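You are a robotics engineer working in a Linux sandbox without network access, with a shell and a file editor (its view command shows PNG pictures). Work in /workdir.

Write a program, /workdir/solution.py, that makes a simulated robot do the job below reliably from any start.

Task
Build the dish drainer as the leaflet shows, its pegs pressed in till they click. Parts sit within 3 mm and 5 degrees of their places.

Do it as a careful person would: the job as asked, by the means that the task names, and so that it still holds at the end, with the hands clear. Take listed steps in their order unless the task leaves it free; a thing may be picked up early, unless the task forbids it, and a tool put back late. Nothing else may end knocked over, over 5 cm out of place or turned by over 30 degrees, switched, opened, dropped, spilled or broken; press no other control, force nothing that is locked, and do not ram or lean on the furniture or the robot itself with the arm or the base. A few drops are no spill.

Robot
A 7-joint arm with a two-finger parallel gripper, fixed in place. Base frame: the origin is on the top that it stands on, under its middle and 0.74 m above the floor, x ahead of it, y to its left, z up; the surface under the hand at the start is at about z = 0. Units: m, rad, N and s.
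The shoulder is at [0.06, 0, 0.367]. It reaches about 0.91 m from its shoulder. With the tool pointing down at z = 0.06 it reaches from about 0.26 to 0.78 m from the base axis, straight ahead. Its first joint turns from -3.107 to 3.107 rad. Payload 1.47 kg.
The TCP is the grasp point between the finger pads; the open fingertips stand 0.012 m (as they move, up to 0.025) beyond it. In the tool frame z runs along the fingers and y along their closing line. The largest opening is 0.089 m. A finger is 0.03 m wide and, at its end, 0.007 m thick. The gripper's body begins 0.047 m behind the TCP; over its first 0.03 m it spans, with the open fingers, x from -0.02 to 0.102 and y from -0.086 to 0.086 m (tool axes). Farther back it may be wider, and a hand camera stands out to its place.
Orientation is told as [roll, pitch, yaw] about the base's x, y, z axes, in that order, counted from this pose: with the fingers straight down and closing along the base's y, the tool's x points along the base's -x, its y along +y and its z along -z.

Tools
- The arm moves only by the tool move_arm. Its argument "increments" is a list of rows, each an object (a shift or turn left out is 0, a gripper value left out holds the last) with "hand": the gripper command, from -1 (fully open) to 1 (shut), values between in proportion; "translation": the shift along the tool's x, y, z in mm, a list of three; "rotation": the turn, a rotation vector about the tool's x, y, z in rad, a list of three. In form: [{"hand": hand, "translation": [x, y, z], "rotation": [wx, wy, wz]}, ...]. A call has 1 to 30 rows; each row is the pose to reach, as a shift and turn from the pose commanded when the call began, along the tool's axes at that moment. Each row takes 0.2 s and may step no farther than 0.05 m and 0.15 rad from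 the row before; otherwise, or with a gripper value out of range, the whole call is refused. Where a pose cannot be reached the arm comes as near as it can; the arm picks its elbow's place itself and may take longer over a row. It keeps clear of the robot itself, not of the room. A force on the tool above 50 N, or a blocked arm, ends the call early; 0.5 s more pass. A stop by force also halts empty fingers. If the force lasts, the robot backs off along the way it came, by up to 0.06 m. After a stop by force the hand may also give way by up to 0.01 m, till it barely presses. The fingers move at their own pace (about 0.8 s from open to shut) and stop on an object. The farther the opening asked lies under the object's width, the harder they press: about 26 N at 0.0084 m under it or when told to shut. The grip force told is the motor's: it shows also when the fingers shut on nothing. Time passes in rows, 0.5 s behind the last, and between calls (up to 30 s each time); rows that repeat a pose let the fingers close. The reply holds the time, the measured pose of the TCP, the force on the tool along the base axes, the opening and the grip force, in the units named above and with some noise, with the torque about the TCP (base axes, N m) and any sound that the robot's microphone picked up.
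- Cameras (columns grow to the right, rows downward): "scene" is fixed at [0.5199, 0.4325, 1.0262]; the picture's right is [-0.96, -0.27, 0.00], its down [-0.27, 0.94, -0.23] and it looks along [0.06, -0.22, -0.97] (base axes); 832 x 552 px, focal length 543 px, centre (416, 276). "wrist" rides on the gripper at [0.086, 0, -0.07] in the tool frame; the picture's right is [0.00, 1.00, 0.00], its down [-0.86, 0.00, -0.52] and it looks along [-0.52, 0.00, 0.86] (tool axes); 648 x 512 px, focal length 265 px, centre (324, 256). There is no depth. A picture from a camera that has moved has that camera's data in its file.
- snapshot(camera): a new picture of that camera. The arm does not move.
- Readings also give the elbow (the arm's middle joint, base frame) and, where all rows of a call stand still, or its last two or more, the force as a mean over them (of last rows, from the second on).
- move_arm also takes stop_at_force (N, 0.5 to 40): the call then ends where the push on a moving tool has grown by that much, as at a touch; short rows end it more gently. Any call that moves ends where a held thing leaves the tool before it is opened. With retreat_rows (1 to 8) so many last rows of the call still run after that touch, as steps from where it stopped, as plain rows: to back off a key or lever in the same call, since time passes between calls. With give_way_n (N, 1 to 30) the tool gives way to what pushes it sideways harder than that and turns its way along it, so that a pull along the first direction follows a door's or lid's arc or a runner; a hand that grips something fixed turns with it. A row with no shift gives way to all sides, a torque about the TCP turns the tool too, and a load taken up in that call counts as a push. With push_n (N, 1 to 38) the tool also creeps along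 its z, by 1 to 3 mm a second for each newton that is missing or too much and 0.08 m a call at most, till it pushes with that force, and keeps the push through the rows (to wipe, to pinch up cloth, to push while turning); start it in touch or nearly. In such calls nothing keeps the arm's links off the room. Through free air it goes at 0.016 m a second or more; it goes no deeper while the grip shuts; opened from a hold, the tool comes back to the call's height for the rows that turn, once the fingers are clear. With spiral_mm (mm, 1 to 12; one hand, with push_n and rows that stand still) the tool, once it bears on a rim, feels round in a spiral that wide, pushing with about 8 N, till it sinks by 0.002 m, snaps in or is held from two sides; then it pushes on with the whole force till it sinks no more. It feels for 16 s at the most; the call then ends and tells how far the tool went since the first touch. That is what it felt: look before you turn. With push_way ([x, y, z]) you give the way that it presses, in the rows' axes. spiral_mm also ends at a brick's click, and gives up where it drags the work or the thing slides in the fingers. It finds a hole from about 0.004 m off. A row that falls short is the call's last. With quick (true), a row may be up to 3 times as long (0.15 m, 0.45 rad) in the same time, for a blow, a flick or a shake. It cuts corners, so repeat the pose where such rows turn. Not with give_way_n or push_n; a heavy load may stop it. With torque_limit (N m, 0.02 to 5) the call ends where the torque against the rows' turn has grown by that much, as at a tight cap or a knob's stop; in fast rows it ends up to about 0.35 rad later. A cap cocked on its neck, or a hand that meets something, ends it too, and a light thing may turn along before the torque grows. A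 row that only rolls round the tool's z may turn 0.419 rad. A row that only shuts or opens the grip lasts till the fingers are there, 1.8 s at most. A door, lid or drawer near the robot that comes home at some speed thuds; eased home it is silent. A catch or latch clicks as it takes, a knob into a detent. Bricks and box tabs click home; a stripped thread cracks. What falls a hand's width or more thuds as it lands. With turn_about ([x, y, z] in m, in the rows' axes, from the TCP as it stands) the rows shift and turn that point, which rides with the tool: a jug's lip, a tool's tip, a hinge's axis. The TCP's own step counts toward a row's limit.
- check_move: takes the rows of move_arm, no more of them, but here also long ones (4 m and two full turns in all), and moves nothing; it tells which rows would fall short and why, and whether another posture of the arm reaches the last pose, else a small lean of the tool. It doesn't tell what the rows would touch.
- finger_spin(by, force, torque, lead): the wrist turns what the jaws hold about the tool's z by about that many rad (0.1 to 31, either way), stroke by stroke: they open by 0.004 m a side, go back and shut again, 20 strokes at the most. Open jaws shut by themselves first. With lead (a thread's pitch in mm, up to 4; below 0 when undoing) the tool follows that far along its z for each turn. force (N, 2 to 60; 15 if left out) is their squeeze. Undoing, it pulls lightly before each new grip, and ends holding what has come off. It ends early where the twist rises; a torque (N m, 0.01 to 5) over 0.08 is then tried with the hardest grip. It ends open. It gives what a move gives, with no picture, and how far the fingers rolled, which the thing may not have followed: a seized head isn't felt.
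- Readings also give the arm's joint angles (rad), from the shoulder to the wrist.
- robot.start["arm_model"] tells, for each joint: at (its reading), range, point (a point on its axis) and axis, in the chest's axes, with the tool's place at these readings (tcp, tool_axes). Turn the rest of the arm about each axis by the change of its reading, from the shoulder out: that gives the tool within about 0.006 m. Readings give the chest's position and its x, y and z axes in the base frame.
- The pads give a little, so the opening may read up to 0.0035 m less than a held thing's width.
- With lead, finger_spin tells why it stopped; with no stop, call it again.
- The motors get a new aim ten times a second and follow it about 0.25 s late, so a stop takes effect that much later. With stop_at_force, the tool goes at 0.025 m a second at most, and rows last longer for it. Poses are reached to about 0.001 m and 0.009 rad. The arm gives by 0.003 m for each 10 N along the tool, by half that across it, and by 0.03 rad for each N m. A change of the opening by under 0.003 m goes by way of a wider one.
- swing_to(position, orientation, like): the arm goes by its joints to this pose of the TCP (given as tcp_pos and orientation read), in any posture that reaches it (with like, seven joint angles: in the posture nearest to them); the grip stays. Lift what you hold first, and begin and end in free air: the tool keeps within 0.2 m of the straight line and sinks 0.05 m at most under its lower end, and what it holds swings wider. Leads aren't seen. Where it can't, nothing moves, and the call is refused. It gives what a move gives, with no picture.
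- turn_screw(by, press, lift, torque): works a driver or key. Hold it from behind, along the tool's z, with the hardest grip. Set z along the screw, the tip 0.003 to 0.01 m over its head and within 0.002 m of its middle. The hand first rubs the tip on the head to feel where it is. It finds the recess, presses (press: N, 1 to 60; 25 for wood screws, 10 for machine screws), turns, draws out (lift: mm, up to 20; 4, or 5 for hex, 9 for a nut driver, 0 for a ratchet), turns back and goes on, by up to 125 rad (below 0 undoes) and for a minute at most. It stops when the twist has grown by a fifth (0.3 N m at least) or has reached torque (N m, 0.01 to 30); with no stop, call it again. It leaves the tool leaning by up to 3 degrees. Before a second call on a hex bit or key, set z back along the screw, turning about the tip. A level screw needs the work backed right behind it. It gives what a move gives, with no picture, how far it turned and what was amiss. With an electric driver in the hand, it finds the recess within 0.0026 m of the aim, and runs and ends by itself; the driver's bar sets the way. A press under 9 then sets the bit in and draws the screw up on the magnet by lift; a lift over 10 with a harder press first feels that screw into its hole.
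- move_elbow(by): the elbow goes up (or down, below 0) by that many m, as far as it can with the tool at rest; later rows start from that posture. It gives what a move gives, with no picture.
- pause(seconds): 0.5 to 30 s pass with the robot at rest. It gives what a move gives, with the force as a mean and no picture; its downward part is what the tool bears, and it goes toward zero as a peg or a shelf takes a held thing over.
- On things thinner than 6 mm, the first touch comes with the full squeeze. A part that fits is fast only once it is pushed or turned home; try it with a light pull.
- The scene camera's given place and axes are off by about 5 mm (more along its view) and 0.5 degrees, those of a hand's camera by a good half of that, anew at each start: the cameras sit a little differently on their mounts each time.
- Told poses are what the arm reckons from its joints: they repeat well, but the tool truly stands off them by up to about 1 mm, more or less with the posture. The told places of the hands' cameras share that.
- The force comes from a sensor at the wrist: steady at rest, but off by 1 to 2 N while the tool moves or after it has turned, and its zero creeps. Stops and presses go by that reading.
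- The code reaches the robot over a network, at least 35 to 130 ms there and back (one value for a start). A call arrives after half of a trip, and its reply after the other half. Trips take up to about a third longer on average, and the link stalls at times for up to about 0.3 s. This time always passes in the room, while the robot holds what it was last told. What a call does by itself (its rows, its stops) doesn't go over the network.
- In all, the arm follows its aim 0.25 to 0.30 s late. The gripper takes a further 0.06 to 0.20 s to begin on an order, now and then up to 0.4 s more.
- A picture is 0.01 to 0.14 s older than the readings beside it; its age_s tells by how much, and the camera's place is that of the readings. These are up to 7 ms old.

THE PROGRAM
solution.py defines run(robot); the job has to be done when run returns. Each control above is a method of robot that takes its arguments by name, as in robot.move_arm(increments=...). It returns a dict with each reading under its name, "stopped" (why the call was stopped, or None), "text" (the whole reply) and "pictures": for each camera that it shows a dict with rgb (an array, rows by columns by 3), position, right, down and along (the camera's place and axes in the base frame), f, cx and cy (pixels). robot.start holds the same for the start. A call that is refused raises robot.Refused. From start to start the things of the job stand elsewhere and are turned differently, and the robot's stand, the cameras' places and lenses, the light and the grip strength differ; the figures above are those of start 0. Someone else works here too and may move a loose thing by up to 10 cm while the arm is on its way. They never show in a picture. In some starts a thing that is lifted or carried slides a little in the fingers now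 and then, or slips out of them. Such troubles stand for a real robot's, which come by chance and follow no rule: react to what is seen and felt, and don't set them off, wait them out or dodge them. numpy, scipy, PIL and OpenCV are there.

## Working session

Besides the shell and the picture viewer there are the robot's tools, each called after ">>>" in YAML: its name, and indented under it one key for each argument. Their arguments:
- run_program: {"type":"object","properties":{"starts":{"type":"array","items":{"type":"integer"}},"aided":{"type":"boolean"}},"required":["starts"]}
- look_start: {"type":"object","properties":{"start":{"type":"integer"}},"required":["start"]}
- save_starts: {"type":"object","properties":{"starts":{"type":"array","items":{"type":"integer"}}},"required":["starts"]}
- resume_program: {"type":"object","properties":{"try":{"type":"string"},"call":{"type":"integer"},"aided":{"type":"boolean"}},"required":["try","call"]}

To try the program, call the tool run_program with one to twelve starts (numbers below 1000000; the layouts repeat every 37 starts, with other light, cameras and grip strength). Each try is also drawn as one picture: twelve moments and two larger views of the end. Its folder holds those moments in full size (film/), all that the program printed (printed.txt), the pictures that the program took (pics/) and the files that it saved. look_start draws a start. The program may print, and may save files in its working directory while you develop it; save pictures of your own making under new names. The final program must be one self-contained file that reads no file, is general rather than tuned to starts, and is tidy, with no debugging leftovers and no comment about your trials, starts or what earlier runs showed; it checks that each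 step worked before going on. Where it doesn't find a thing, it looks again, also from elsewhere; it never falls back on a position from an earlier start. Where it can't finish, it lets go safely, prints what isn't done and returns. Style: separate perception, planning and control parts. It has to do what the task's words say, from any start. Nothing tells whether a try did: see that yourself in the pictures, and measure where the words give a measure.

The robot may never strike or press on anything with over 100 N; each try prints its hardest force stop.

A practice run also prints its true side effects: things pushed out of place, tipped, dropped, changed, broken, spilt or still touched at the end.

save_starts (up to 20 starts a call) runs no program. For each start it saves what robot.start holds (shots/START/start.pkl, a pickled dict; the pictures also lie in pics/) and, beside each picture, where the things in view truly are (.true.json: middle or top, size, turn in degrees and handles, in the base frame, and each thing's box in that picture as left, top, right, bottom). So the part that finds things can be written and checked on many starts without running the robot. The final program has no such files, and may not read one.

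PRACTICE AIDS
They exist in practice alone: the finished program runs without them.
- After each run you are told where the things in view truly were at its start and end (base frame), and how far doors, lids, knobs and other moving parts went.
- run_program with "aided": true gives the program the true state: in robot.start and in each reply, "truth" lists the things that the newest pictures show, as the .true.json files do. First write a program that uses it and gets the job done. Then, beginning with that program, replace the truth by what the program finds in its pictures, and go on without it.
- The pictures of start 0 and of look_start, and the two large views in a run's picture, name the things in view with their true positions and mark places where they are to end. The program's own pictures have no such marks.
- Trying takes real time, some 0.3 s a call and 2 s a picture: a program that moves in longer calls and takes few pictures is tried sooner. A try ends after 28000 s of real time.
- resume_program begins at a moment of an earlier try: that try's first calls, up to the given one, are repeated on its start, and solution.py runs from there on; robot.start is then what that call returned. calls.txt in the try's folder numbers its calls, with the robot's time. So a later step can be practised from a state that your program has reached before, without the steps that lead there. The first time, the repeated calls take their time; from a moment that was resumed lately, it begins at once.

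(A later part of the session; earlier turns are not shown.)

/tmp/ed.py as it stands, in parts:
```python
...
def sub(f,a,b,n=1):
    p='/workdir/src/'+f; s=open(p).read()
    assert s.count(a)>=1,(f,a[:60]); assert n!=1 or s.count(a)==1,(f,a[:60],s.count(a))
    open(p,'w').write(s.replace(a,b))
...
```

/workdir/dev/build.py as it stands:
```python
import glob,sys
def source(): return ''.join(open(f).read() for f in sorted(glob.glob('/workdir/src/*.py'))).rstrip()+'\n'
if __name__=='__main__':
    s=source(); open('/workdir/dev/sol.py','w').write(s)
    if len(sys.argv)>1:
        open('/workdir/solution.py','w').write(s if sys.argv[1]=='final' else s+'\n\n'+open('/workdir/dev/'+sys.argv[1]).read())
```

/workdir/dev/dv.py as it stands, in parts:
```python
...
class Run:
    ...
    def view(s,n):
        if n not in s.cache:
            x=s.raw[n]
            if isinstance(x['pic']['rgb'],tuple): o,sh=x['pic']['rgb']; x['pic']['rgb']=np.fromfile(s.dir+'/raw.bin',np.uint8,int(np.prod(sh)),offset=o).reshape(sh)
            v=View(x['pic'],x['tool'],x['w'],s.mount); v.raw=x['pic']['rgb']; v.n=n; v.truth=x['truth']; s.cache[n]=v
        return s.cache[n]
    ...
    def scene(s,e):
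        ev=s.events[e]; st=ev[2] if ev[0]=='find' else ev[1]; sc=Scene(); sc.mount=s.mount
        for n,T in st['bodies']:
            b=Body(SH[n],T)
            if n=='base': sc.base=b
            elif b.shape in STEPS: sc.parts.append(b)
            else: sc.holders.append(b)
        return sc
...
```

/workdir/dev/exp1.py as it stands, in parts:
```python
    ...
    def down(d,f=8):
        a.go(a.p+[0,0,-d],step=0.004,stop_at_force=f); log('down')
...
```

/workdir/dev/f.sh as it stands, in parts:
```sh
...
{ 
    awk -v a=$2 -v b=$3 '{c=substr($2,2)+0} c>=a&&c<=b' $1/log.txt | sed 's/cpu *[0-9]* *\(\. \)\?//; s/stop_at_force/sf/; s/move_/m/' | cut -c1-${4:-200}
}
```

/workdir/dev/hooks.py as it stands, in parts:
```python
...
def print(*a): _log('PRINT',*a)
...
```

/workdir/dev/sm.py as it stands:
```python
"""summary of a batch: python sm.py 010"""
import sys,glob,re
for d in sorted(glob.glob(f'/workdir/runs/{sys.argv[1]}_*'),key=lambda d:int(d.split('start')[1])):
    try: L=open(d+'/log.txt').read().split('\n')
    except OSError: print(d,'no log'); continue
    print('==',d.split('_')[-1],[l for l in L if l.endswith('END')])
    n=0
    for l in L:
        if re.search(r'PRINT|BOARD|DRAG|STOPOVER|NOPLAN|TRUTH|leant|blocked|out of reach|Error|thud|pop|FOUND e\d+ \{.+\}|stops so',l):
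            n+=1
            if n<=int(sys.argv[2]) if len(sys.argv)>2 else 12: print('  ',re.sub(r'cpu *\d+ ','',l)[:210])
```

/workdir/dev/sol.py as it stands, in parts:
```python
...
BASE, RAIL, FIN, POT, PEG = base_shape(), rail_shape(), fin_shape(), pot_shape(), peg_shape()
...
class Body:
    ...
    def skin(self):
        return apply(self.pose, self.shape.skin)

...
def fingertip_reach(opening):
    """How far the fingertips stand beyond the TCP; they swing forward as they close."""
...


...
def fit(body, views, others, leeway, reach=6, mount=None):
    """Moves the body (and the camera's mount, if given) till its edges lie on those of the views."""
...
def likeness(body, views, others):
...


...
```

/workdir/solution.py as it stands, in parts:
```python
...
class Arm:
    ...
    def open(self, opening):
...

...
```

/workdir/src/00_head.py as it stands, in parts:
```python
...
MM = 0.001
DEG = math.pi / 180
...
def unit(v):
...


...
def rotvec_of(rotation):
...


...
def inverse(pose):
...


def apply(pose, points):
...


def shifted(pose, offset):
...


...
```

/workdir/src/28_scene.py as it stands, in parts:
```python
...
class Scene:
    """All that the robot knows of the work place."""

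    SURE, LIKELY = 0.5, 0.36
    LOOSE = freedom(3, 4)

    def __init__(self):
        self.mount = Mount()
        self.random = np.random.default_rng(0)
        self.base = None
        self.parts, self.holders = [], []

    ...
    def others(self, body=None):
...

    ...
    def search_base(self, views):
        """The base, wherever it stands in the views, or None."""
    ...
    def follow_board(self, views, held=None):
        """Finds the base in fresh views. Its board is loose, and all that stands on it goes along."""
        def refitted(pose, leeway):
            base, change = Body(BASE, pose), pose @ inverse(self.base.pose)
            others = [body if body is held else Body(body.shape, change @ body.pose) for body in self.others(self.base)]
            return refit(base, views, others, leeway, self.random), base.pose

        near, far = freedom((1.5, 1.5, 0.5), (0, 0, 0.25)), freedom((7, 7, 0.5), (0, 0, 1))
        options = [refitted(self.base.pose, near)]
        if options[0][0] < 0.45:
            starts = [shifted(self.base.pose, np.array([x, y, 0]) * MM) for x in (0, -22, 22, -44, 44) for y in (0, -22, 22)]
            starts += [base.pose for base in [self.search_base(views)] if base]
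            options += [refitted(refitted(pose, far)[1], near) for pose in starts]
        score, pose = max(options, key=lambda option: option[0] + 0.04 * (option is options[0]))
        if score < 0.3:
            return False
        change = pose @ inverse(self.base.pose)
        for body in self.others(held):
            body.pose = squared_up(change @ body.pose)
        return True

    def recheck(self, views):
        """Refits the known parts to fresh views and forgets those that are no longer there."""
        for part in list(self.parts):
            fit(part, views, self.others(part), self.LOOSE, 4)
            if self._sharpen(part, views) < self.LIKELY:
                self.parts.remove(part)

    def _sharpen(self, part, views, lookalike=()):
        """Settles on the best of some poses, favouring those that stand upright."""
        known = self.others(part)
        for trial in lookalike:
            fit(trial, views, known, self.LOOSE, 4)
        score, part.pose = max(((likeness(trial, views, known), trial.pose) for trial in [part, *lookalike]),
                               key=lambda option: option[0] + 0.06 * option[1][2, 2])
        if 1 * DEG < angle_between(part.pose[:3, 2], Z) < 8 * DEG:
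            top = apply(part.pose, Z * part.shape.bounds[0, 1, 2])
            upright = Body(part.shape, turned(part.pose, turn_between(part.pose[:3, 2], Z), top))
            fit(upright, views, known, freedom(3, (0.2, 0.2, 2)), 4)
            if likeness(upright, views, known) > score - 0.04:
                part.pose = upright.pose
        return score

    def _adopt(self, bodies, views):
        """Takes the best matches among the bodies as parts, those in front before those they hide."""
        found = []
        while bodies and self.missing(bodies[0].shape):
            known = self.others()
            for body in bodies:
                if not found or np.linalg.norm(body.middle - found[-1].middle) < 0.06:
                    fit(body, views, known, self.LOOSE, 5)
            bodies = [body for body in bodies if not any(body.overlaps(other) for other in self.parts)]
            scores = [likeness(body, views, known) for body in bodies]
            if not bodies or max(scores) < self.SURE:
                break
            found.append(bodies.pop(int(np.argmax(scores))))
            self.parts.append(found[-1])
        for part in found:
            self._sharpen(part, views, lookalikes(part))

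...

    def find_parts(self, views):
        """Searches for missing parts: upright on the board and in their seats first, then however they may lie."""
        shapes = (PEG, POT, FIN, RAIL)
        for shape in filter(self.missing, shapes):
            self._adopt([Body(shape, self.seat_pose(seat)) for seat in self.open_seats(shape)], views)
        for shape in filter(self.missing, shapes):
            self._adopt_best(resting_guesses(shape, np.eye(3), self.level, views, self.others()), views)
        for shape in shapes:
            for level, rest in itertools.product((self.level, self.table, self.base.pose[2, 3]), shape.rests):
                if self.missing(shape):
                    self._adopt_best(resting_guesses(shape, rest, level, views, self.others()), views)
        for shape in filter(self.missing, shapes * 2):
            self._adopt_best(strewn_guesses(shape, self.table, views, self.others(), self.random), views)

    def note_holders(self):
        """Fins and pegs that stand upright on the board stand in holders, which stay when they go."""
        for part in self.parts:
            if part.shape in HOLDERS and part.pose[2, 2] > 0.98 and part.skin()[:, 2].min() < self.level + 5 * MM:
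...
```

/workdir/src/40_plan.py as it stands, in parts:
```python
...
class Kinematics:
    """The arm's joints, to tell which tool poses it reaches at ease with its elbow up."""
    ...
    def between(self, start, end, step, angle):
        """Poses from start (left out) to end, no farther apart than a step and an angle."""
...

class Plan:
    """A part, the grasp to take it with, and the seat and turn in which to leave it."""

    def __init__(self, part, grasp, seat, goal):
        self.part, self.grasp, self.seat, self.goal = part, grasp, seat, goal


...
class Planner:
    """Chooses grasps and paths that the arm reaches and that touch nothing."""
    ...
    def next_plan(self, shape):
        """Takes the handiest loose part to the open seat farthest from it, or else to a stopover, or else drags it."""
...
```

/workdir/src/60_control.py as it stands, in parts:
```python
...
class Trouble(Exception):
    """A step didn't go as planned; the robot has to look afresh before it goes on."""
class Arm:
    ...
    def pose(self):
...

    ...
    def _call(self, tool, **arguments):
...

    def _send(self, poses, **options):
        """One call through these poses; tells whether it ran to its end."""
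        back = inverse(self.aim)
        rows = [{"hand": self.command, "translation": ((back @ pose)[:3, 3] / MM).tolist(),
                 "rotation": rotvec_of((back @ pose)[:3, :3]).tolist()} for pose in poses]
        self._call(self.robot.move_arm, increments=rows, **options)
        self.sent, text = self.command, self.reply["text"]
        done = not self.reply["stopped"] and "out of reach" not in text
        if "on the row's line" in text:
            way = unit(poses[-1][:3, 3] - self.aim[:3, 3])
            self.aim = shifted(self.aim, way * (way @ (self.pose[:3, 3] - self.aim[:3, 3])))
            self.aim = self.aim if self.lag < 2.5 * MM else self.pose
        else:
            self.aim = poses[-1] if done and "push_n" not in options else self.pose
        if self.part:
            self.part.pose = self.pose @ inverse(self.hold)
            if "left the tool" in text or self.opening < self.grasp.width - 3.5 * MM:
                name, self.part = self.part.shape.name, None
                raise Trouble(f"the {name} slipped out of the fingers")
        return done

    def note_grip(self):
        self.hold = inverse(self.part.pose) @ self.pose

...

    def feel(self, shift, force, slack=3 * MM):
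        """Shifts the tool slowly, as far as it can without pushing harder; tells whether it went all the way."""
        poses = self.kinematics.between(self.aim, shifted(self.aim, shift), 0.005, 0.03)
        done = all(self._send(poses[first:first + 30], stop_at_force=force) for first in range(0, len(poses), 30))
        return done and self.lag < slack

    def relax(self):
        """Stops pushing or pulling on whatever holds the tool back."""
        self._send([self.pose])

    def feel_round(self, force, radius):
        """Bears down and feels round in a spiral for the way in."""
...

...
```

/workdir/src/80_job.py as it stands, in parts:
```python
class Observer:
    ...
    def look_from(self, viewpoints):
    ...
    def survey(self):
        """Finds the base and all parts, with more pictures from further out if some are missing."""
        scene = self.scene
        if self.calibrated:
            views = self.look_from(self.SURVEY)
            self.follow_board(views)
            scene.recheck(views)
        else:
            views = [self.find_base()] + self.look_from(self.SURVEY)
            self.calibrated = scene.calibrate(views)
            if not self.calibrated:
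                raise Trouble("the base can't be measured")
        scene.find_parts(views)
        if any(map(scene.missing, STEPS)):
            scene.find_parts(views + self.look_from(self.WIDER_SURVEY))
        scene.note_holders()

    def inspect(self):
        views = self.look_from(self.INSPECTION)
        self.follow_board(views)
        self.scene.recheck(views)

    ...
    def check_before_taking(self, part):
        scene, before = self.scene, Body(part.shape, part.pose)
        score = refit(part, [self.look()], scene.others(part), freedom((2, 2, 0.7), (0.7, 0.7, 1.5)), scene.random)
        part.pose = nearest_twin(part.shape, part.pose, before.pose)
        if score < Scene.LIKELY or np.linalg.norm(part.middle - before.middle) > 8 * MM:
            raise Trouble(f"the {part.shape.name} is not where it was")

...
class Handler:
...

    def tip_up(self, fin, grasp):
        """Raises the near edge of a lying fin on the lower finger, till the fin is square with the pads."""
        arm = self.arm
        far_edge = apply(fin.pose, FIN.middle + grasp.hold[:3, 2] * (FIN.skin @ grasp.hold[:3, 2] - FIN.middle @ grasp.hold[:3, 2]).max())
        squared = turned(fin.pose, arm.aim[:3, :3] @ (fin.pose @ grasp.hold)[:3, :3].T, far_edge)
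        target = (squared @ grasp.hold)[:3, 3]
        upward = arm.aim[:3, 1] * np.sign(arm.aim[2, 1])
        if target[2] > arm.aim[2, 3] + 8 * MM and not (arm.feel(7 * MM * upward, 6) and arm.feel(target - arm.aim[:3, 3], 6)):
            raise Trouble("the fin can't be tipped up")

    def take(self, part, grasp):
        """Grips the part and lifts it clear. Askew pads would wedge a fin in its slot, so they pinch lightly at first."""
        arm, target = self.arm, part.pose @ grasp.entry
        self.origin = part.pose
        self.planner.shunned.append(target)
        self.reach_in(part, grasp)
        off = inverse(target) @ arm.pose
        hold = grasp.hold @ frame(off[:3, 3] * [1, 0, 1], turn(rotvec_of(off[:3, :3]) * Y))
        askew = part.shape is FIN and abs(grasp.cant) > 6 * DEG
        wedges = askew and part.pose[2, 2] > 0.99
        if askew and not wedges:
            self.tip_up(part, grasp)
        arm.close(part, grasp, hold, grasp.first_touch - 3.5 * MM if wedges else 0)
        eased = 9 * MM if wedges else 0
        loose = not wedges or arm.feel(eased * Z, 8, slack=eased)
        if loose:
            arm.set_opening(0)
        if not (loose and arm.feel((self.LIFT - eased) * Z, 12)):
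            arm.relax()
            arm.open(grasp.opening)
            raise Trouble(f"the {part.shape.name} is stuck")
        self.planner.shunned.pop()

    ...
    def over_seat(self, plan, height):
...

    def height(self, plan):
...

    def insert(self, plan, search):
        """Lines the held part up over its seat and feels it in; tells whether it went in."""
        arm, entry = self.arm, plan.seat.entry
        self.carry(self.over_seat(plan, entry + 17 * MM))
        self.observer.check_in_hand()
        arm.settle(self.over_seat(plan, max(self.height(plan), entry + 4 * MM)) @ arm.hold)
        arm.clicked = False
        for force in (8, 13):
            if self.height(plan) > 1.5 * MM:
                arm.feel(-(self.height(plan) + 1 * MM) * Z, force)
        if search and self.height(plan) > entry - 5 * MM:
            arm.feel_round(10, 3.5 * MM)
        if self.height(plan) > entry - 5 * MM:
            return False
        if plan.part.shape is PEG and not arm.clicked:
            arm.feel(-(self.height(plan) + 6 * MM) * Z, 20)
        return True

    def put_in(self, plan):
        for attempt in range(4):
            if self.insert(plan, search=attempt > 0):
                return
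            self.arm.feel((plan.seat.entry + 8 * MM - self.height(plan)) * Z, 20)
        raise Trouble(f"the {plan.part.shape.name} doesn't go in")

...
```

```bash
cd /workdir/runs; for s in 59 37 49 47; do grep -h -B3 "INSERT.* peg" 013_start$s/log.txt | sed 's/cpu *[0-9]* *\(\. \)\?//; s/stop_at_force/sf/; s/move_/m/; s/ w 0.* q3 [-0-9.]*//; s/stopped in//' | cut -c6-150 | grep -v "^$" | head -$([ $s = 59 ] && echo 20 || echo 12); done; grep -h INSPECT 013*/log.txt | sed 's/.*pot/pot/' | cut -c1-220
```

```text
 c182 m 1  [0.6437, 0.2044, 0.1415] F [0.0, 0.1, -0.2] lag [-0.3, 0.2, -0.3]
 c183 m 7 {'sf': 8} [0.6457, 0.2038, 0.1128] F [-0.8, -1.4, 6.5] lag [1.7, -0.4, 4.7]
 c184 m 2 {'sf': 13} [0.6463, 0.2042, 0.1083] F [0.0, -1.4, 6.9] heard: snap lag [2.3, 0.0, 5.3]
 c184 INSERT True peg [2.7, 0.0, -0.5] clicked
 c202 m 7 {'sf': 8} [0.5891, 0.2044, 0.1221] F [0.1, 0.0, -0.1]  row 7: FORCE lag [1.4, 0.2, 0.0]
 c203 m 3 {'sf': 13} [0.5892, 0.2041, 0.1128] F [-0.5, -1.2, 6.7] lag [1.5, -0.1, 4.0]
 c204 m 2 {'sf': 20} [0.5909, 0.2043, 0.1077] F [-1.4, -1.1, 11.3] heard: snap lag [3.2, 0.1, 7.9]
 c204 INSERT True peg [3.6, 0.2, -2.1] clicked
 c221 m 1  [0.5289, 0.2043, 0.1412] F [0.1, 0.2, -0.1] lag [-0.3, 0.4, -0.2]
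 c222 m 7 {'sf': 8} [0.5305, 0.2038, 0.1133] F [-0.9, -0.7, 7.7] lag [1.3, -0.1, 4.3]
 c223 m 1 {'sf': 13} [0.5312, 0.2038, 0.1088] F [-0.5, -0.3, 7.8] heard: snap lag [2.0, -0.1, 4.4]
 c223 INSERT True peg [2.2, 0.1, -1.0] clicked
 c241 m 7 {'sf': 8} [0.4723, 0.2038, 0.1122] F [1.3, 0.4, 0.0]  row 7: FORCE lag [1.2, 0.0, 0.0]
 c242 m 2 {'sf': 13} [0.4728, 0.2041, 0.1117] F [-0.7, -0.9, 9.3] lag [1.7, 0.3, 4.6]
 c243 m 2 {'sf': 20} [0.4746, 0.2057, 0.1063] F [-0.7, -1.1, 16.2] heard: snap lag [3.5, 1.9, 8.8]
 c243 INSERT True peg [3.9, 1.9, -1.8] clicked
 c261 m 7 {'sf': 8} [0.4145, 0.2043, 0.113] F [1.5, 0.3, 0.1]  row 7: FORCE lag [1.3, 0.8, 0.0]
 c262 m 1 {'sf': 13} [0.4145, 0.2044, 0.1128] F [0.0, 0.3, 8.3] lag [1.3, 0.9, 4.5]
 c263 m 2 {'sf': 20} [0.4166, 0.2051, 0.1071] F [-0.5, -0.9, 16.3] heard: snap lag [3.4, 1.6, 8.2]
 c263 INSERT True peg [3.9, 1.8, -2.2] clicked
 c218 m 7 {'sf': 8} [0.6481, 0.2042, 0.1111] F [1.7, -0.6, 0.2]  row 7: FORCE lag [1.3, -0.1, 0.0]
 c219 m 1 {'sf': 13} [0.6479, 0.2043, 0.1111] F [0.0, -1.2, 6.2] lag [1.1, -0.0, 4.2]
 c220 m 2 {'sf': 20} [0.6492, 0.2048, 0.1063] F [-1.3, -1.7, 12.2] heard: snap lag [2.4, 0.5, 8.6]
 c220 INSERT True peg [2.8, 0.5, -1.6] clicked
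 c240 m 7 {'sf': 8} [0.5916, 0.204, 0.1216] F [-0.1, 0.1, -0.1]  row 7: FORCE lag [1.1, -0.5, 0.0]
 c241 m 3 {'sf': 13} [0.5917, 0.2049, 0.1126] F [-0.4, -0.2, 5.9] lag [1.2, 0.4, 4.0]
 c242 m 2 {'sf': 20} [0.5934, 0.2054, 0.1075] F [-0.4, -0.2, 10.8] heard: snap lag [2.9, 0.9, 8.0]
 c242 INSERT True peg [4.2, 1.2, -2.1] clicked
 c284 m 7 {'sf': 8} [0.5316, 0.2044, 0.1111] F [1.1, 1.0, 0.1]  row 7: FORCE lag [0.7, 0.4, 0.0]
 c285 m 1 {'sf': 13} [0.5319, 0.2044, 0.111] F [-0.9, 0.4, 7.2] lag [1.0, 0.4, 4.6]
 c286 m 2 {'sf': 20} [0.5337, 0.2051, 0.1058] F [-1.8, -0.6, 15.1] heard: snap lag [2.8, 1.1, 9.0]
 c286 INSERT True peg [3.2, 1.3, -1.6] clicked
 c215 m 1  [0.6454, 0.054, 0.1409] F [0.2, 0.3, 0.0] lag [0.2, 0.0, -0.3]
 c216 m 7 {'sf': 8} [0.6466, 0.0541, 0.1123] F [-1.4, 0.2, 6.8] lag [1.4, 0.1, 4.8]
 c217 m 2 {'sf': 13} [0.6477, 0.0545, 0.1079] F [-0.9, -0.1, 7.9] heard: snap lag [2.5, 0.5, 5.5]
 c217 INSERT True peg [2.7, 0.4, -0.3] clicked
 c235 m 7 {'sf': 8} [0.59, 0.0538, 0.1125] F [1.6, 0.8, 0.3]  row 7: FORCE lag [2.3, -0.0, 0.0]
 c236 m 1 {'sf': 13} [0.5889, 0.0538, 0.1124] F [-1.2, 0.8, 7.3] lag [1.2, -0.0, 4.8]
 c237 m 2 {'sf': 20} [0.5912, 0.0536, 0.1078] F [-1.1, 0.7, 14.3] heard: snap lag [3.5, -0.2, 9.9]
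 c237 INSERT True peg [3.9, -0.2, -0.8] clicked
 c256 m 7 {'sf': 8} [0.5315, 0.0539, 0.1126] F [0.3, 0.8, -0.3]  row 7: FORCE lag [1.1, 0.1, 0.0]
 c257 m 2 {'sf': 13} [0.5317, 0.0541, 0.1124] F [-1.2, -0.4, 9.8] lag [1.3, 0.3, 4.9]
 c258 m 2 {'sf': 20} [0.5344, 0.0538, 0.1078] F [-1.4, 0.6, 17.2] heard: snap lag [4.0, 0.0, 10.1]
 c258 INSERT True peg [5.4, -0.0, -0.7] clicked
 c224 m 1  [0.6473, 0.1057, 0.1418] F [0.1, -0.2, -0.3] lag [0.2, 0.3, -0.3]
 c225 m 7 {'sf': 8} [0.6493, 0.1052, 0.1134] F [-0.9, -1.3, 6.7] lag [2.2, -0.2, 4.3]
 c226 m 1 {'sf': 13} [0.6495, 0.1054, 0.1096] F [0.0, -0.9, 6.8] heard: snap lag [2.4, 0.0, 5.0]
 c226 INSERT True peg [2.7, 0.1, -0.3] clicked
 c243 m 1  [0.5881, 0.1048, 0.14] F [0.0, 0.1, 0.0] lag [-0.2, -0.0, -0.3]
 c244 m 7 {'sf': 8} [0.5901, 0.1051, 0.1116] F [-1.0, -0.5, 7.1] lag [1.8, 0.3, 4.7]
 c245 m 1 {'sf': 13} [0.591, 0.1056, 0.1076] F [0.6, -0.2, 7.3] heard: snap lag [2.7, 0.8, 5.6]
 c245 INSERT True peg [3.1, 0.7, -0.0] clicked
 c263 m 1  [0.53, 0.1054, 0.1407] F [0.2, 0.1, 0.1] lag [-0.2, 0.3, -0.1]
 c264 m 7 {'sf': 8} [0.532, 0.1051, 0.1119] F [-0.8, -0.8, 7.7] lag [1.8, 0.0, 4.8]
 c265 m 1 {'sf': 13} [0.5325, 0.105, 0.1074] F [-1.0, -1.3, 10.2] heard: snap lag [2.3, -0.1, 5.2]
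 c265 INSERT True peg [2.5, -0.2, -0.6] clicked
pot[2.0, -0.5, -0.9]/0.4 peg[-0.2, -0.3, 0.7]/1.7 peg[0.5, -0.2, -0.0]/2.0 peg[1.7, -0.8, -0.6]/0.2 peg[2.0, -1.0, -0.5]/1.4 peg[3.1, -0.9, -0.8]/0.2
pot[3.1, 0.7, 1.1]/0.6 peg[-3.5, -0.9, 1.6]/0.2 peg[-0.5, -1.6, 1.6]/0.1 peg[1.6, -1.2, 1.3]/0.1 peg[3.4, -0.9, 1.2]/0.1 peg[5.1, -0.5, 0.9]/0.1
pot[2.9, -0.6, 0.8]/0.1 peg[-1.5, -0.1, 1.2]/1.1 peg[-0.1, 0.0, 1.4]/1.6 peg[2.3, 0.0, 1.0]/0.2 peg[3.0, -0.2, 1.1]/1.3 peg[4.5, 0.1, 0.9]/1.9
pot[-0.7, -0.7, 0.3]/0.1 peg[1.4, 0.1, 0.1]/0.3 peg[1.6, -0.3, -0.1]/0.2 peg[2.0, 0.1, -0.0]/0.2 peg[0.8, 0.4, 0.1]/1.0 peg[1.7, 0.6, 0.3]/2.0
```

```bash
cd /workdir && cp -r src /tmp/src_013 && cat > /tmp/e2.py <<'E'
import sys; sys.path.insert(0,'/tmp')
from ed import *
between('60_control.py','    def _send(self','    def note_grip','''    def _rows(self, poses):
        back = inverse(self.aim)
        return [{"hand": self.command, "translation": ((back @ pose)[:3, 3] / MM).tolist(),
                 "rotation": rotvec_of((back @ pose)[:3, :3]).tolist()} for pose in poses]

    def _send(self, poses, **options):
        """Goes through these poses in one call; tells whether it got to their end.

        A call ends early when the held part shifts; if the pads still have it, the rest follows in another.
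        """
        self._call(self.robot.move_arm, increments=self._rows(poses), **options)
        self.sent, text = self.command, self.reply["text"]
        done = not self.reply["stopped"] and "out of reach" not in text
        shifted_in_hand = "left the tool" in text
        if shifted_in_hand:
            self._call(self.robot.move_arm, increments=self._rows([self.aim] * 2))
        if "on the row's line" in text:
            way = unit(poses[-1][:3, 3] - self.aim[:3, 3])
            self.aim = shifted(self.aim, way * (way @ (self.pose[:3, 3] - self.aim[:3, 3])))
            self.aim = self.aim if self.lag < 2.5 * MM else self.pose
        else:
            self.aim = poses[-1] if done and "push_n" not in options else self.pose
        if self.part:
            self.part.pose = self.pose @ inverse(self.hold)
            if self.opening < self.grasp.width - 3.5 * MM:
                name, self.part = self.part.shape.name, None
                raise Trouble(f"the {name} slipped out of the fingers")
            if shifted_in_hand:
                nearest = np.argmin([np.abs(pose - self.aim).max() for pose in poses])
                return self._send(poses[nearest:], **options)
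        return done

''')
between('60_control.py','    def feel(self','    def relax','''    def feel_along(self, poses, force, slack=3 * MM):
        """Goes slowly, as far as the tool can without pushing harder; tells whether it went all the way."""
        done = all(self._send(poses[first:first + 30], stop_at_force=force) for first in range(0, len(poses), 30))
        return done and self.lag < slack

    def feel(self, shift, force, slack=3 * MM):
        return self.feel_along(self.kinematics.between(self.aim, shifted(self.aim, shift), 0.005, 0.03), force, slack)

''')
between('80_job.py','    def tip_up(self','    def take(self','''    def tip_up(self, fin, grasp):
        """Raises the near edge of a lying fin on the lower finger, till the pads can square it up."""
        poses = tipping_path(fin, grasp, self.arm.aim)
        if poses and not self.arm.feel_along(poses, 6):
            raise Trouble("the fin can't be tipped up")

''')
sub('40_plan.py','''class Plan:
''','''def tipping_path(fin, grasp, tool):
    """Tool poses that bring the lower pad to a lying fin's near edge and swing that up round the far one."""
    square = fin.pose @ grasp.hold
    upward, inward = tool[:3, 1] * np.sign(tool[2, 1]), square[:3, 2]
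    normal = square[:3, 1] * np.sign(square[:3, 1] @ upward)
    edge = apply(square, Z * (fingertip_reach(grasp.width) - grasp.depth)) - normal * grasp.width / 2
    length = ((fin.skin() - edge) @ inward).max() - 8 * MM
    touch = upward * ((edge - tool[:3, 3]) @ upward + grasp.opening / 2)
    shifts = [touch + length * (inward * (1 - math.cos(a)) + normal * math.sin(a)) for a in np.arange(0, abs(grasp.cant), 3 * DEG)]
    off_middle = (edge + length * inward - tool[:3, 3]) @ upward
    return [shifted(tool, shift) for shift in shifts if shift @ upward < off_middle + 3 * MM and normal[2] > 0.3]


class Plan:
''')
between('80_job.py','''        for force in (8, 13):''','    def put_in','''        if self.height(plan) > 1.5 * MM:
            arm.feel(-(self.height(plan) + 1 * MM) * Z, 8)
        if self.height(plan) > 1.5 * MM:
            self.push(plan, 1 * MM, 13)
        if search and self.height(plan) > entry - 5 * MM:
            arm.feel_round(10, 3.5 * MM)
        if self.height(plan) > entry - 5 * MM:
            return False
        if plan.part.shape is PEG and not arm.clicked:
            self.push(plan, 5 * MM, 20)
        return True

''')
sub('80_job.py','''    def insert(self, plan, search):''','''    def push(self, plan, beyond, force):
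        """Pushes the held part down. The arm gives sideways under load, which must not tilt a peg."""
        miss = (self.over_seat(plan, 0) @ self.arm.hold - self.arm.pose)[:3, 3] * [1, 1, 0]
        upright = np.clip(1.4 * miss, -2.5 * MM, 2.5 * MM) if plan.part.shape is PEG else 0
        self.arm.feel(upright - (self.height(plan) + beyond) * Z, force)

    def insert(self, plan, search):''')
between('28_scene.py','    def recheck(self','    def _sharpen','''    def recheck(self, views, least):
        """Refits the known parts to fresh views; takes out those that match less well than that, and returns them."""
        doubtful = []
        for part in list(self.parts):
            fit(part, views, self.others(part), self.LOOSE, 4)
            if self._sharpen(part, views) < least:
                self.parts.remove(part)
                doubtful.append(part)
        return doubtful

''')
sub('28_scene.py','''    def _adopt(self, bodies, views):''','''    def _adopt(self, bodies, views, least=SURE):''')
sub('28_scene.py','''max(scores) < self.SURE:
                break''','''max(scores) < least:
                break''')
sub('28_scene.py','''    def find_parts(self, views):
        """Searches for missing parts: upright on the board and in their seats first, then however they may lie."""''','''    def find_parts(self, views, doubtful=()):
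        """Searches for missing parts: in their seats and upright on the board first, then however they may lie,
        and last of all where they were."""''')
sub('28_scene.py','''self.others(), self.random), views)

    def note_holders''','''self.others(), self.random), views)
        for part in doubtful:
            self._adopt([part], views, self.LIKELY)

    def note_holders''')
sub('28_scene.py','SURE, LIKELY = 0.5, 0.36','CLEAR, SURE, LIKELY = 0.58, 0.5, 0.36')
sub('28_scene.py','''for base in [self.search_base(views)] if base]''','''for base in [self.search_base(views)] if base and np.linalg.norm(base.middle - self.base.middle) < 0.13]''')
sub('80_job.py','''        scene = self.scene
        if self.calibrated:
            views = self.look_from(self.SURVEY)
            self.follow_board(views)
            scene.recheck(views)
''','''        scene = self.scene
        if self.calibrated:
            views = self.look_from(self.SURVEY)
            self.follow_board(views)
''')
sub('80_job.py','''        scene.find_parts(views)
        if any''','''        scene.find_parts(views, scene.recheck(views, Scene.CLEAR))
        if any''')
sub('80_job.py','''        self.scene.recheck(views)''','''        self.scene.recheck(views, Scene.LIKELY)''')
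sub('80_job.py','''        if score < Scene.LIKELY or np.linalg.norm(part.middle - before.middle) > 8 * MM:''','''        if score < (Scene.LIKELY if np.linalg.norm(part.middle - before.middle) < 5 * MM else Scene.CLEAR):''')
E
python3 /tmp/e2.py; cat > /tmp/t2.py <<'E'
import sys; sys.path.insert(0,'/workdir/dev')
from dv import *
R=Run('013_start48'); K=Kinematics(R.start)
for e in (29,45):
    sc=R.scene(e); P=Planner(K,sc); t=time.time(); p=P.next_plan(FIN); print(time.time()-t,p.part.middle,p.grasp.cant/DEG)
    tool=p.part.pose@p.grasp.entry
    print(tool[:3,3]); print(np.array([x[:3,3] for x in tipping_path(p.part,p.grasp,tool)]).T*1000)
R=Run('013_start42'); sc=R.scene(62)
for e in (62,66):
    sc=R.scene(e); V=[R.view(n) for n in R.events[e][1]]; t=time.time()
    sc.find_parts(V,sc.recheck(V,Scene.CLEAR)); print(time.time()-t,[(np.round(p.middle*1000).tolist(),round(likeness(p,V,sc.others(p)),2)) for p in sc.parts if p.shape is FIN])
E
dev/py /tmp/t2.py
```

```text
0.3067030906677246 [0.7788 0.0451 0.0335] 62.0
[0.748  0.0451 0.0486]
[[757.2159 757.3067 757.5878 758.0583 758.717  759.5621 760.5912 761.8016 763.19   764.7524 766.4847 768.382  770.4393 772.6508 775.0105]
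 [ 45.0726  45.0761  45.0799  45.0838  45.0879  45.0922  45.0966  45.1011  45.1058  45.1106  45.1155  45.1205  45.1255  45.1306  45.1358]
 [ 53.5109  57.1484  60.7761  64.3841  67.9626  71.5017  74.9917  78.4231  81.7864  85.0724  88.2722  91.377   94.3781  97.2675 100.0372]]
0.2886812686920166 [0.7942 0.0457 0.0337] 54.0
[0.758  0.0457 0.0473]
[[765.1051 765.1719 765.4289 765.8755 766.5105 767.3322 768.3382 769.5259 770.8919 772.4326 774.1437 776.0204 778.0578 780.2501]
 [ 45.6558  45.6488  45.6422  45.636   45.6302  45.6249  45.62    45.6155  45.6115  45.608   45.605   45.6025  45.6005  45.599 ]
 [ 52.5261  56.1641  59.7936  63.4046  66.9874  70.532   74.0287  77.468   80.8405  84.1368  87.348   90.4652  93.4799  96.3839]]
3.6027023792266846 [([502.0, -0.0, 65.0], np.float64(0.67)), ([536.0, -0.0, 65.0], np.float64(0.85)), ([570.0, -1.0, 65.0], np.float64(0.69)), ([604.0, -0.0, 65.0], np.float64(0.72)), ([870.0, 44.0, 46.0], np.float64(0.81))]
3.594351053237915 [([502.0, -1.0, 65.0], np.float64(0.69)), ([536.0, -0.0, 65.0], np.float64(0.8)), ([570.0, -1.0, 65.0], np.float64(0.66)), ([604.0, -0.0, 65.0], np.float64(0.7)), ([870.0, 45.0, 46.0], np.float64(0.8))]
```

```bash
cd /workdir/dev && ./py build.py hooks.py && ./py -c "import ast;ast.parse(open('/workdir/solution.py').read())"
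```

```text
(no output)
```

>>> run_program:
  starts: [3,6,8,22,42,48,51,47]
  aided: true

```text
start 3: the program ran to its end; ended at 396 s after 279 calls; force stops 0; side effects: none; picture: runs/014_start3/film.png
truly, at the start (base frame, m): slotted rail middle [0.33, 0.03, 0.022], turned -90.0 degrees; slotted rail middle [0.272, 0.03, 0.022], turned -90.0 degrees; plate fin middle [0.87, 0.045, 0.048], turned -180.0 degrees; plate fin middle [0.836, 0.045, 0.048], turned -180.0 degrees; plate fin middle [0.802, 0.045, 0.048], turned -180.0 degrees; plate fin middle [0.768, 0.045, 0.048], turned -180.0 degrees; plate fin middle [0.734, 0.045, 0.048], turned -180.0 degrees; cutlery pot middle [0.198, 0.005, 0.056], turned -180.0 degrees; cup peg middle [0.43, 0.182, 0.054], turned -180.0 degrees; cup peg middle [0.372, 0.182, 0.054], turned -180.0 degrees; cup peg middle [0.314, 0.182, 0.054], turned -180.0 degrees; cup peg middle [0.256, 0.182, 0.054], turned -180.0 degrees; cup peg middle [0.198, 0.182, 0.054], turned -180.0 degrees; drainer base middle [0.53, 0.03, 0.024], turned -180.0 degrees; grey work board middle [0.53, 0.065, 0.016], turned -180.0 degrees; dish drainer leaflet middle [0.542, -0.231, 0.133], turned 172.0 degrees
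truly, at the end (base frame, m): slotted rail middle [0.57, -0.042, 0.037], turned 180.0 degrees; slotted rail middle [0.57, 0.038, 0.037], turned 0.0 degrees; plate fin middle [0.638, -0.001, 0.066], turned -180.0 degrees; plate fin middle [0.605, -0.002, 0.066], turned -180.0 degrees; plate fin middle [0.571, -0.001, 0.066], turned -180.0 degrees; plate fin middle [0.536, -0.001, 0.066], turned 180.0 degrees; plate fin middle [0.502, -0.001, 0.066], turned 180.0 degrees; cutlery pot middle [0.421, -0.01, 0.071], turned 135.0 degrees; cup peg middle [0.646, 0.104, 0.07], turned 165.0 degrees; cup peg middle [0.588, 0.104, 0.069], turned 164.0 degrees; cup peg middle [0.53, 0.104, 0.069], turned 165.0 degrees; cup peg middle [0.473, 0.104, 0.069], turned 150.0 degrees; cup peg middle [0.414, 0.104, 0.069], turned 150.0 degrees; drainer base middle [0.53, 0.03, 0.024], turned -180.0 degrees; grey work board middle [0.53, 0.065, 0.016], turned -180.0 degrees; dish drainer leaflet middle [0.542, -0.231, 0.133], turned 172.0 degrees

start 6: the program ran to its end; ended at 405 s after 278 calls; force stops 0; side effects: none; picture: runs/014_start6/film.png
truly, at the start (base frame, m): slotted rail middle [0.33, 0.08, 0.022], turned -90.0 degrees; slotted rail middle [0.278, -0.021, 0.022], turned -87.0 degrees; plate fin middle [0.87, 0.095, 0.048], turned -180.0 degrees; plate fin middle [0.836, 0.095, 0.048], turned -180.0 degrees; plate fin middle [0.802, 0.095, 0.048], turned -180.0 degrees; plate fin middle [0.768, 0.095, 0.048], turned -180.0 degrees; plate fin middle [0.734, 0.095, 0.048], turned -180.0 degrees; cutlery pot middle [0.198, 0.055, 0.056], turned -180.0 degrees; cup peg middle [0.43, 0.232, 0.054], turned -180.0 degrees; cup peg middle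 [0.372, 0.232, 0.054], turned -180.0 degrees; cup peg middle [0.314, 0.232, 0.054], turned -180.0 degrees; cup peg middle [0.256, 0.232, 0.054], turned -180.0 degrees; cup peg middle [0.198, 0.232, 0.054], turned -180.0 degrees
truly, at the end (base frame, m): slotted rail middle [0.571, 0.008, 0.037], turned -180.0 degrees; slotted rail middle [0.571, 0.089, 0.037], turned -180.0 degrees; plate fin middle [0.639, 0.049, 0.066], turned -180.0 degrees; plate fin middle [0.604, 0.049, 0.066], turned -180.0 degrees; plate fin middle [0.571, 0.049, 0.066], turned -180.0 degrees; plate fin middle [0.537, 0.049, 0.066], turned -180.0 degrees; plate fin middle [0.503, 0.049, 0.066], turned 180.0 degrees; cutlery pot middle [0.421, 0.04, 0.071], turned 120.0 degrees; cup peg middle [0.646, 0.154, 0.069], turned 164.0 degrees; cup peg middle [0.589, 0.154, 0.069], turned 163.0 degrees; cup peg middle [0.531, 0.154, 0.069], turned 150.0 degrees; cup peg middle [0.473, 0.154, 0.069], turned 137.0 degrees; cup peg middle [0.415, 0.154, 0.069], turned 152.0 degrees; drainer base middle [0.53, 0.08, 0.024], turned -180.0 degrees; grey work board middle [0.53, 0.115, 0.016], turned -180.0 degrees; dish drainer leaflet middle [0.611, -0.171, 0.133], turned 178.0 degrees

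start 8: the program ran to its end; ended at 403 s after 278 calls; force stops 0; side effects: none; picture: runs/014_start8/film.png
truly, at the start (base frame, m): slotted rail middle [0.33, 0.08, 0.022], turned -90.0 degrees; slotted rail middle [0.272, 0.08, 0.022], turned -90.0 degrees; plate fin middle [0.87, 0.095, 0.048], turned -180.0 degrees; plate fin middle [0.836, 0.095, 0.048], turned -180.0 degrees; plate fin middle [0.802, 0.095, 0.048], turned -180.0 degrees; plate fin middle [0.768, 0.095, 0.048], turned -180.0 degrees; plate fin middle [0.734, 0.095, 0.048], turned -180.0 degrees; cutlery pot middle [0.198, 0.055, 0.056], turned -180.0 degrees; cup peg middle [0.43, 0.232, 0.054], turned -180.0 degrees; cup peg middle [0.372, 0.232, 0.054], turned -180.0 degrees; cup peg middle [0.314, 0.232, 0.054], turned -180.0 degrees; cup peg middle [0.256, 0.232, 0.054], turned -180.0 degrees; cup peg middle [0.198, 0.232, 0.054], turned -180.0 degrees; grey work board middle [0.53, 0.115, 0.016], turned -180.0 degrees; drainer base middle [0.53, 0.08, 0.024], turned -180.0 degrees
truly, at the end (base frame, m): slotted rail middle [0.57, 0.008, 0.037], turned -180.0 degrees; slotted rail middle [0.57, 0.089, 0.037], turned 0.0 degrees; plate fin middle [0.638, 0.049, 0.066], turned -180.0 degrees; plate fin middle [0.604, 0.049, 0.066], turned -180.0 degrees; plate fin middle [0.57, 0.049, 0.066], turned -180.0 degrees; plate fin middle [0.536, 0.049, 0.066], turned -180.0 degrees; plate fin middle [0.502, 0.049, 0.066], turned -180.0 degrees; cutlery pot middle [0.42, 0.04, 0.071], turned 120.0 degrees; cup peg middle [0.646, 0.154, 0.069], turned 165.0 degrees; cup peg middle [0.589, 0.154, 0.069], turned 165.0 degrees; cup peg middle [0.531, 0.154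, 0.069], turned 151.0 degrees; cup peg middle [0.472, 0.154, 0.069], turned 150.0 degrees; cup peg middle [0.415, 0.154, 0.069], turned 152.0 degrees; drainer base middle [0.53, 0.08, 0.024], turned -180.0 degrees; grey work board middle [0.53, 0.115, 0.016], turned -180.0 degrees; dish drainer leaflet middle [0.628, -0.221, 0.133], turned 169.0 degrees

start 22: the program ran to its end; ended at 410 s after 285 calls; force stops 0; side effects: none; picture: runs/014_start22/film.png
truly, at the start (base frame, m): slotted rail middle [0.33, 0.13, 0.022], turned -90.0 degrees; slotted rail middle [0.275, 0.146, 0.022], turned 92.0 degrees; plate fin middle [0.87, 0.145, 0.048], turned -180.0 degrees; plate fin middle [0.836, 0.145, 0.048], turned -180.0 degrees; plate fin middle [0.802, 0.145, 0.048], turned -180.0 degrees; plate fin middle [0.768, 0.145, 0.048], turned -180.0 degrees; plate fin middle [0.734, 0.145, 0.048], turned -180.0 degrees; cutlery pot middle [0.198, 0.105, 0.056], turned -180.0 degrees; cup peg middle [0.43, 0.282, 0.054], turned -180.0 degrees; cup peg middle [0.372, 0.282, 0.054], turned -180.0 degrees; cup peg middle [0.314, 0.282, 0.054], turned -180.0 degrees; cup peg middle [0.256, 0.282, 0.054], turned -180.0 degrees; cup peg middle [0.198, 0.282, 0.054], turned -180.0 degrees; dish drainer leaflet middle [0.438, -0.158, 0.133], turned -172.0 degrees; drainer base middle [0.53, 0.13, 0.024], turned -180.0 degrees; grey work board middle [0.53, 0.165, 0.016], turned -180.0 degrees
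truly, at the end (base frame, m): slotted rail middle [0.57, 0.058, 0.037], turned 180.0 degrees; slotted rail middle [0.57, 0.139, 0.037], turned -180.0 degrees; plate fin middle [0.638, 0.099, 0.066], turned -180.0 degrees; plate fin middle [0.604, 0.099, 0.066], turned -180.0 degrees; plate fin middle [0.571, 0.099, 0.066], turned -180.0 degrees; plate fin middle [0.536, 0.099, 0.066], turned -180.0 degrees; plate fin middle [0.503, 0.099, 0.066], turned -180.0 degrees; cutlery pot middle [0.421, 0.09, 0.071], turned 180.0 degrees; cup peg middle [0.646, 0.204, 0.07], turned 164.0 degrees; cup peg middle [0.589, 0.204, 0.069], turned 150.0 degrees; cup peg middle [0.531, 0.204, 0.069], turned 165.0 degrees; cup peg middle [0.473, 0.204, 0.069], turned 151.0 degrees; cup peg middle [0.415, 0.204, 0.069], turned 151.0 degrees; drainer base middle [0.53, 0.13, 0.024], turned -180.0 degrees; grey work board middle [0.53, 0.165, 0.016], turned -180.0 degrees; dish drainer leaflet middle [0.438, -0.158, 0.133], turned -172.0 degrees

start 42: the program ran to its end; ended at 392 s after 277 calls; force stops 0; side effects: none; picture: runs/014_start42/film.png
truly, at the start (base frame, m): slotted rail middle [0.33, 0.03, 0.022], turned -90.0 degrees; slotted rail middle [0.272, 0.03, 0.022], turned -90.0 degrees; plate fin middle [0.87, 0.045, 0.048], turned -180.0 degrees; plate fin middle [0.836, 0.045, 0.048], turned -180.0 degrees; plate fin middle [0.802, 0.045, 0.048], turned -180.0 degrees; plate fin middle [0.768, 0.045, 0.048], turned -180.0 degrees; plate fin middle [0.734, 0.045, 0.048], turned -180.0 degrees; cutlery pot middle [0.198, 0.005, 0.056], turned -180.0 degrees; cup peg middle [0.43, 0.182, 0.054], turned -180.0 degrees; cup peg middle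 [0.372, 0.182, 0.054], turned -180.0 degrees; cup peg middle [0.314, 0.182, 0.054], turned -180.0 degrees; cup peg middle [0.256, 0.182, 0.054], turned -180.0 degrees; cup peg middle [0.198, 0.182, 0.054], turned -180.0 degrees; dish drainer leaflet middle [0.528, -0.273, 0.133], turned 179.0 degrees; drainer base middle [0.53, 0.03, 0.024], turned -180.0 degrees
truly, at the end (base frame, m): slotted rail middle [0.57, -0.042, 0.037], turned -180.0 degrees; slotted rail middle [0.57, 0.039, 0.037], turned 0.0 degrees; plate fin middle [0.639, -0.001, 0.066], turned -180.0 degrees; plate fin middle [0.604, -0.001, 0.066], turned -180.0 degrees; plate fin middle [0.571, -0.001, 0.066], turned -180.0 degrees; plate fin middle [0.537, -0.001, 0.066], turned -180.0 degrees; plate fin middle [0.502, -0.001, 0.066], turned -180.0 degrees; cutlery pot middle [0.421, -0.01, 0.071], turned 131.0 degrees; cup peg middle [0.647, 0.104, 0.069], turned 165.0 degrees; cup peg middle [0.589, 0.104, 0.069], turned 163.0 degrees; cup peg middle [0.531, 0.104, 0.07], turned 164.0 degrees; cup peg middle [0.473, 0.104, 0.069], turned 150.0 degrees; cup peg middle [0.415, 0.104, 0.069], turned 137.0 degrees; drainer base middle [0.53, 0.03, 0.024], turned 180.0 degrees; grey work board middle [0.53, 0.065, 0.016], turned -180.0 degrees; dish drainer leaflet middle [0.528, -0.273, 0.133], turned 179.0 degrees

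start 48: the program ran to its end; ended at 433 s after 305 calls; force stops 0; side effects: none; picture: runs/014_start48/film.png
truly, at the start (base frame, m): slotted rail middle [0.33, 0.03, 0.022], turned -90.0 degrees; slotted rail middle [0.272, 0.03, 0.022], turned -90.0 degrees; plate fin middle [0.87, 0.045, 0.048], turned -180.0 degrees; plate fin middle [0.836, 0.045, 0.048], turned -180.0 degrees; plate fin middle [0.802, 0.045, 0.048], turned -180.0 degrees; plate fin middle [0.768, 0.045, 0.048], turned -180.0 degrees; plate fin middle [0.734, 0.045, 0.048], turned -180.0 degrees; cutlery pot middle [0.198, 0.005, 0.056], turned -180.0 degrees; cup peg middle [0.43, 0.182, 0.054], turned -180.0 degrees; cup peg middle [0.372, 0.182, 0.054], turned -180.0 degrees; cup peg middle [0.314, 0.182, 0.054], turned -180.0 degrees; cup peg middle [0.256, 0.182, 0.054], turned -180.0 degrees; cup peg middle [0.198, 0.182, 0.054], turned -180.0 degrees; drainer base middle [0.53, 0.03, 0.024], turned -180.0 degrees; grey work board middle [0.53, 0.065, 0.016], turned -180.0 degrees; dish drainer leaflet middle [0.655, -0.23, 0.133], turned 178.0 degrees
truly, at the end (base frame, m): slotted rail middle [0.57, -0.041, 0.037], turned -180.0 degrees; slotted rail middle [0.57, 0.039, 0.037], turned 0.0 degrees; plate fin middle [0.638, -0.001, 0.066], turned -180.0 degrees; plate fin middle [0.604, -0.001, 0.066], turned -180.0 degrees; plate fin middle [0.57, -0.001, 0.066], turned -180.0 degrees; plate fin middle [0.537, -0.001, 0.066], turned -180.0 degrees; plate fin middle [0.503, -0.001, 0.066], turned -180.0 degrees; cutlery pot middle [0.421, -0.01, 0.071], turned 135.0 degrees; cup peg middle [0.646, 0.104, 0.069], turned 165.0 degrees; cup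 peg middle [0.589, 0.104, 0.069], turned 164.0 degrees; cup peg middle [0.531, 0.104, 0.069], turned 165.0 degrees; cup peg middle [0.472, 0.104, 0.069], turned 150.0 degrees; cup peg middle [0.415, 0.104, 0.069], turned 136.0 degrees; drainer base middle [0.53, 0.03, 0.024], turned -180.0 degrees; grey work board middle [0.53, 0.065, 0.016], turned -180.0 degrees; dish drainer leaflet middle [0.655, -0.23, 0.133], turned 178.0 degrees

start 51: the program ran to its end; ended at 389 s after 284 calls; force stops 0; side effects: none; picture: runs/014_start51/film.png
truly, at the start (base frame, m): slotted rail middle [0.33, 0.08, 0.022], turned -90.0 degrees; slotted rail middle [0.272, 0.08, 0.022], turned -90.0 degrees; plate fin middle [0.87, 0.095, 0.048], turned -180.0 degrees; plate fin middle [0.836, 0.095, 0.048], turned -180.0 degrees; plate fin middle [0.802, 0.095, 0.048], turned -180.0 degrees; plate fin middle [0.768, 0.095, 0.048], turned -180.0 degrees; plate fin middle [0.734, 0.095, 0.048], turned -180.0 degrees; cutlery pot middle [0.198, 0.055, 0.056], turned -180.0 degrees; cup peg middle [0.43, 0.232, 0.054], turned -180.0 degrees; cup peg middle [0.372, 0.232, 0.054], turned -180.0 degrees; cup peg middle [0.314, 0.232, 0.054], turned -180.0 degrees; cup peg middle [0.256, 0.232, 0.054], turned -180.0 degrees; cup peg middle [0.198, 0.232, 0.054], turned -180.0 degrees; drainer base middle [0.53, 0.08, 0.024], turned -180.0 degrees; grey work board middle [0.53, 0.115, 0.016], turned -180.0 degrees; dish drainer leaflet middle [0.49, -0.172, 0.133], turned 178.0 degrees
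truly, at the end (base frame, m): slotted rail middle [0.57, 0.008, 0.037], turned -180.0 degrees; slotted rail middle [0.57, 0.089, 0.037], turned 0.0 degrees; plate fin middle [0.638, 0.049, 0.066], turned -180.0 degrees; plate fin middle [0.604, 0.049, 0.066], turned -180.0 degrees; plate fin middle [0.57, 0.049, 0.066], turned -180.0 degrees; plate fin middle [0.536, 0.049, 0.066], turned -180.0 degrees; plate fin middle [0.502, 0.049, 0.066], turned -180.0 degrees; cutlery pot middle [0.42, 0.04, 0.071], turned 121.0 degrees; cup peg middle [0.646, 0.154, 0.07], turned 164.0 degrees; cup peg middle [0.588, 0.154, 0.069], turned 165.0 degrees; cup peg middle [0.531, 0.154, 0.069], turned 150.0 degrees; cup peg middle [0.473, 0.154, 0.069], turned 150.0 degrees; cup peg middle [0.414, 0.154, 0.069], turned 151.0 degrees; drainer base middle [0.53, 0.08, 0.024], turned -180.0 degrees; grey work board middle [0.53, 0.115, 0.016], turned -180.0 degrees; dish drainer leaflet middle [0.49, -0.172, 0.133], turned 178.0 degrees

start 47: the program ran to its end; ended at 408 s after 278 calls; force stops 0; side effects: none; picture: runs/014_start47/film.png
truly, at the start (base frame, m): slotted rail middle [0.33, 0.03, 0.022], turned -90.0 degrees; slotted rail middle [0.272, 0.03, 0.022], turned -90.0 degrees; plate fin middle [0.87, 0.045, 0.048], turned -180.0 degrees; plate fin middle [0.836, 0.045, 0.048], turned -180.0 degrees; plate fin middle [0.802, 0.045, 0.048], turned -180.0 degrees; plate fin middle [0.768, 0.045, 0.048], turned -180.0 degrees; plate fin middle [0.734, 0.045, 0.048], turned -180.0 degrees; cutlery pot middle [0.198, 0.005, 0.056], turned -180.0 degrees; cup peg middle [0.43, 0.182, 0.054], turned -180.0 degrees; cup peg middle [0.372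, 0.182, 0.054], turned -180.0 degrees; cup peg middle [0.314, 0.182, 0.054], turned -180.0 degrees; cup peg middle [0.256, 0.182, 0.054], turned -180.0 degrees; cup peg middle [0.198, 0.182, 0.054], turned -180.0 degrees; dish drainer leaflet middle [0.611, -0.279, 0.133], turned 167.0 degrees; drainer base middle [0.53, 0.03, 0.024], turned -180.0 degrees; grey work board middle [0.53, 0.065, 0.016], turned -180.0 degrees
truly, at the end (base frame, m): slotted rail middle [0.57, -0.042, 0.037], turned 180.0 degrees; slotted rail middle [0.57, 0.039, 0.037], turned -180.0 degrees; plate fin middle [0.638, -0.001, 0.066], turned -180.0 degrees; plate fin middle [0.604, -0.001, 0.066], turned 180.0 degrees; plate fin middle [0.57, -0.001, 0.066], turned 180.0 degrees; plate fin middle [0.536, -0.001, 0.066], turned 180.0 degrees; plate fin middle [0.502, -0.001, 0.066], turned 180.0 degrees; cutlery pot middle [0.421, -0.011, 0.071], turned 135.0 degrees; cup peg middle [0.647, 0.104, 0.069], turned 163.0 degrees; cup peg middle [0.589, 0.104, 0.069], turned 164.0 degrees; cup peg middle [0.53, 0.104, 0.069], turned 164.0 degrees; cup peg middle [0.473, 0.104, 0.069], turned 150.0 degrees; cup peg middle [0.415, 0.105, 0.069], turned 137.0 degrees; drainer base middle [0.53, 0.03, 0.024], turned -180.0 degrees; grey work board middle [0.53, 0.065, 0.016], turned -180.0 degrees; dish drainer leaflet middle [0.611, -0.279, 0.133], turned 167.0 degrees
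```

```bash
cd /workdir && python3 dev/sm.py 014 14
```

```text
== start3 ['395.5 c279 cpu 47 END']
   395.5 c279 PRINT The drainer is built.
== start6 ['404.9 c278 cpu 58 END']
   404.9 c278 PRINT The drainer is built.
== start8 ['402.9 c278 cpu 44 END']
   402.9 c278 PRINT The drainer is built.
== start22 ['409.9 c285 cpu 58 END']
   409.9 c285 PRINT The drainer is built.
== start42 ['392.1 c277 cpu 44 END']
   392.1 c277 PRINT The drainer is built.
== start47 ['407.7 c278 cpu 46 END']
   407.7 c278 PRINT The drainer is built.
== start48 ['432.5 c305 cpu 60 END']
    51.7 c29 TRUTH elsewhere plate fin [0.87, 0.045, 0.048] -180.0 0
   202.4 c139 PRINT Looking again: the fin is not where it was.
   432.5 c305 PRINT The drainer is built.
== start51 ['388.8 c284 cpu 44 END']
   388.8 c284 PRINT The drainer is built.
```

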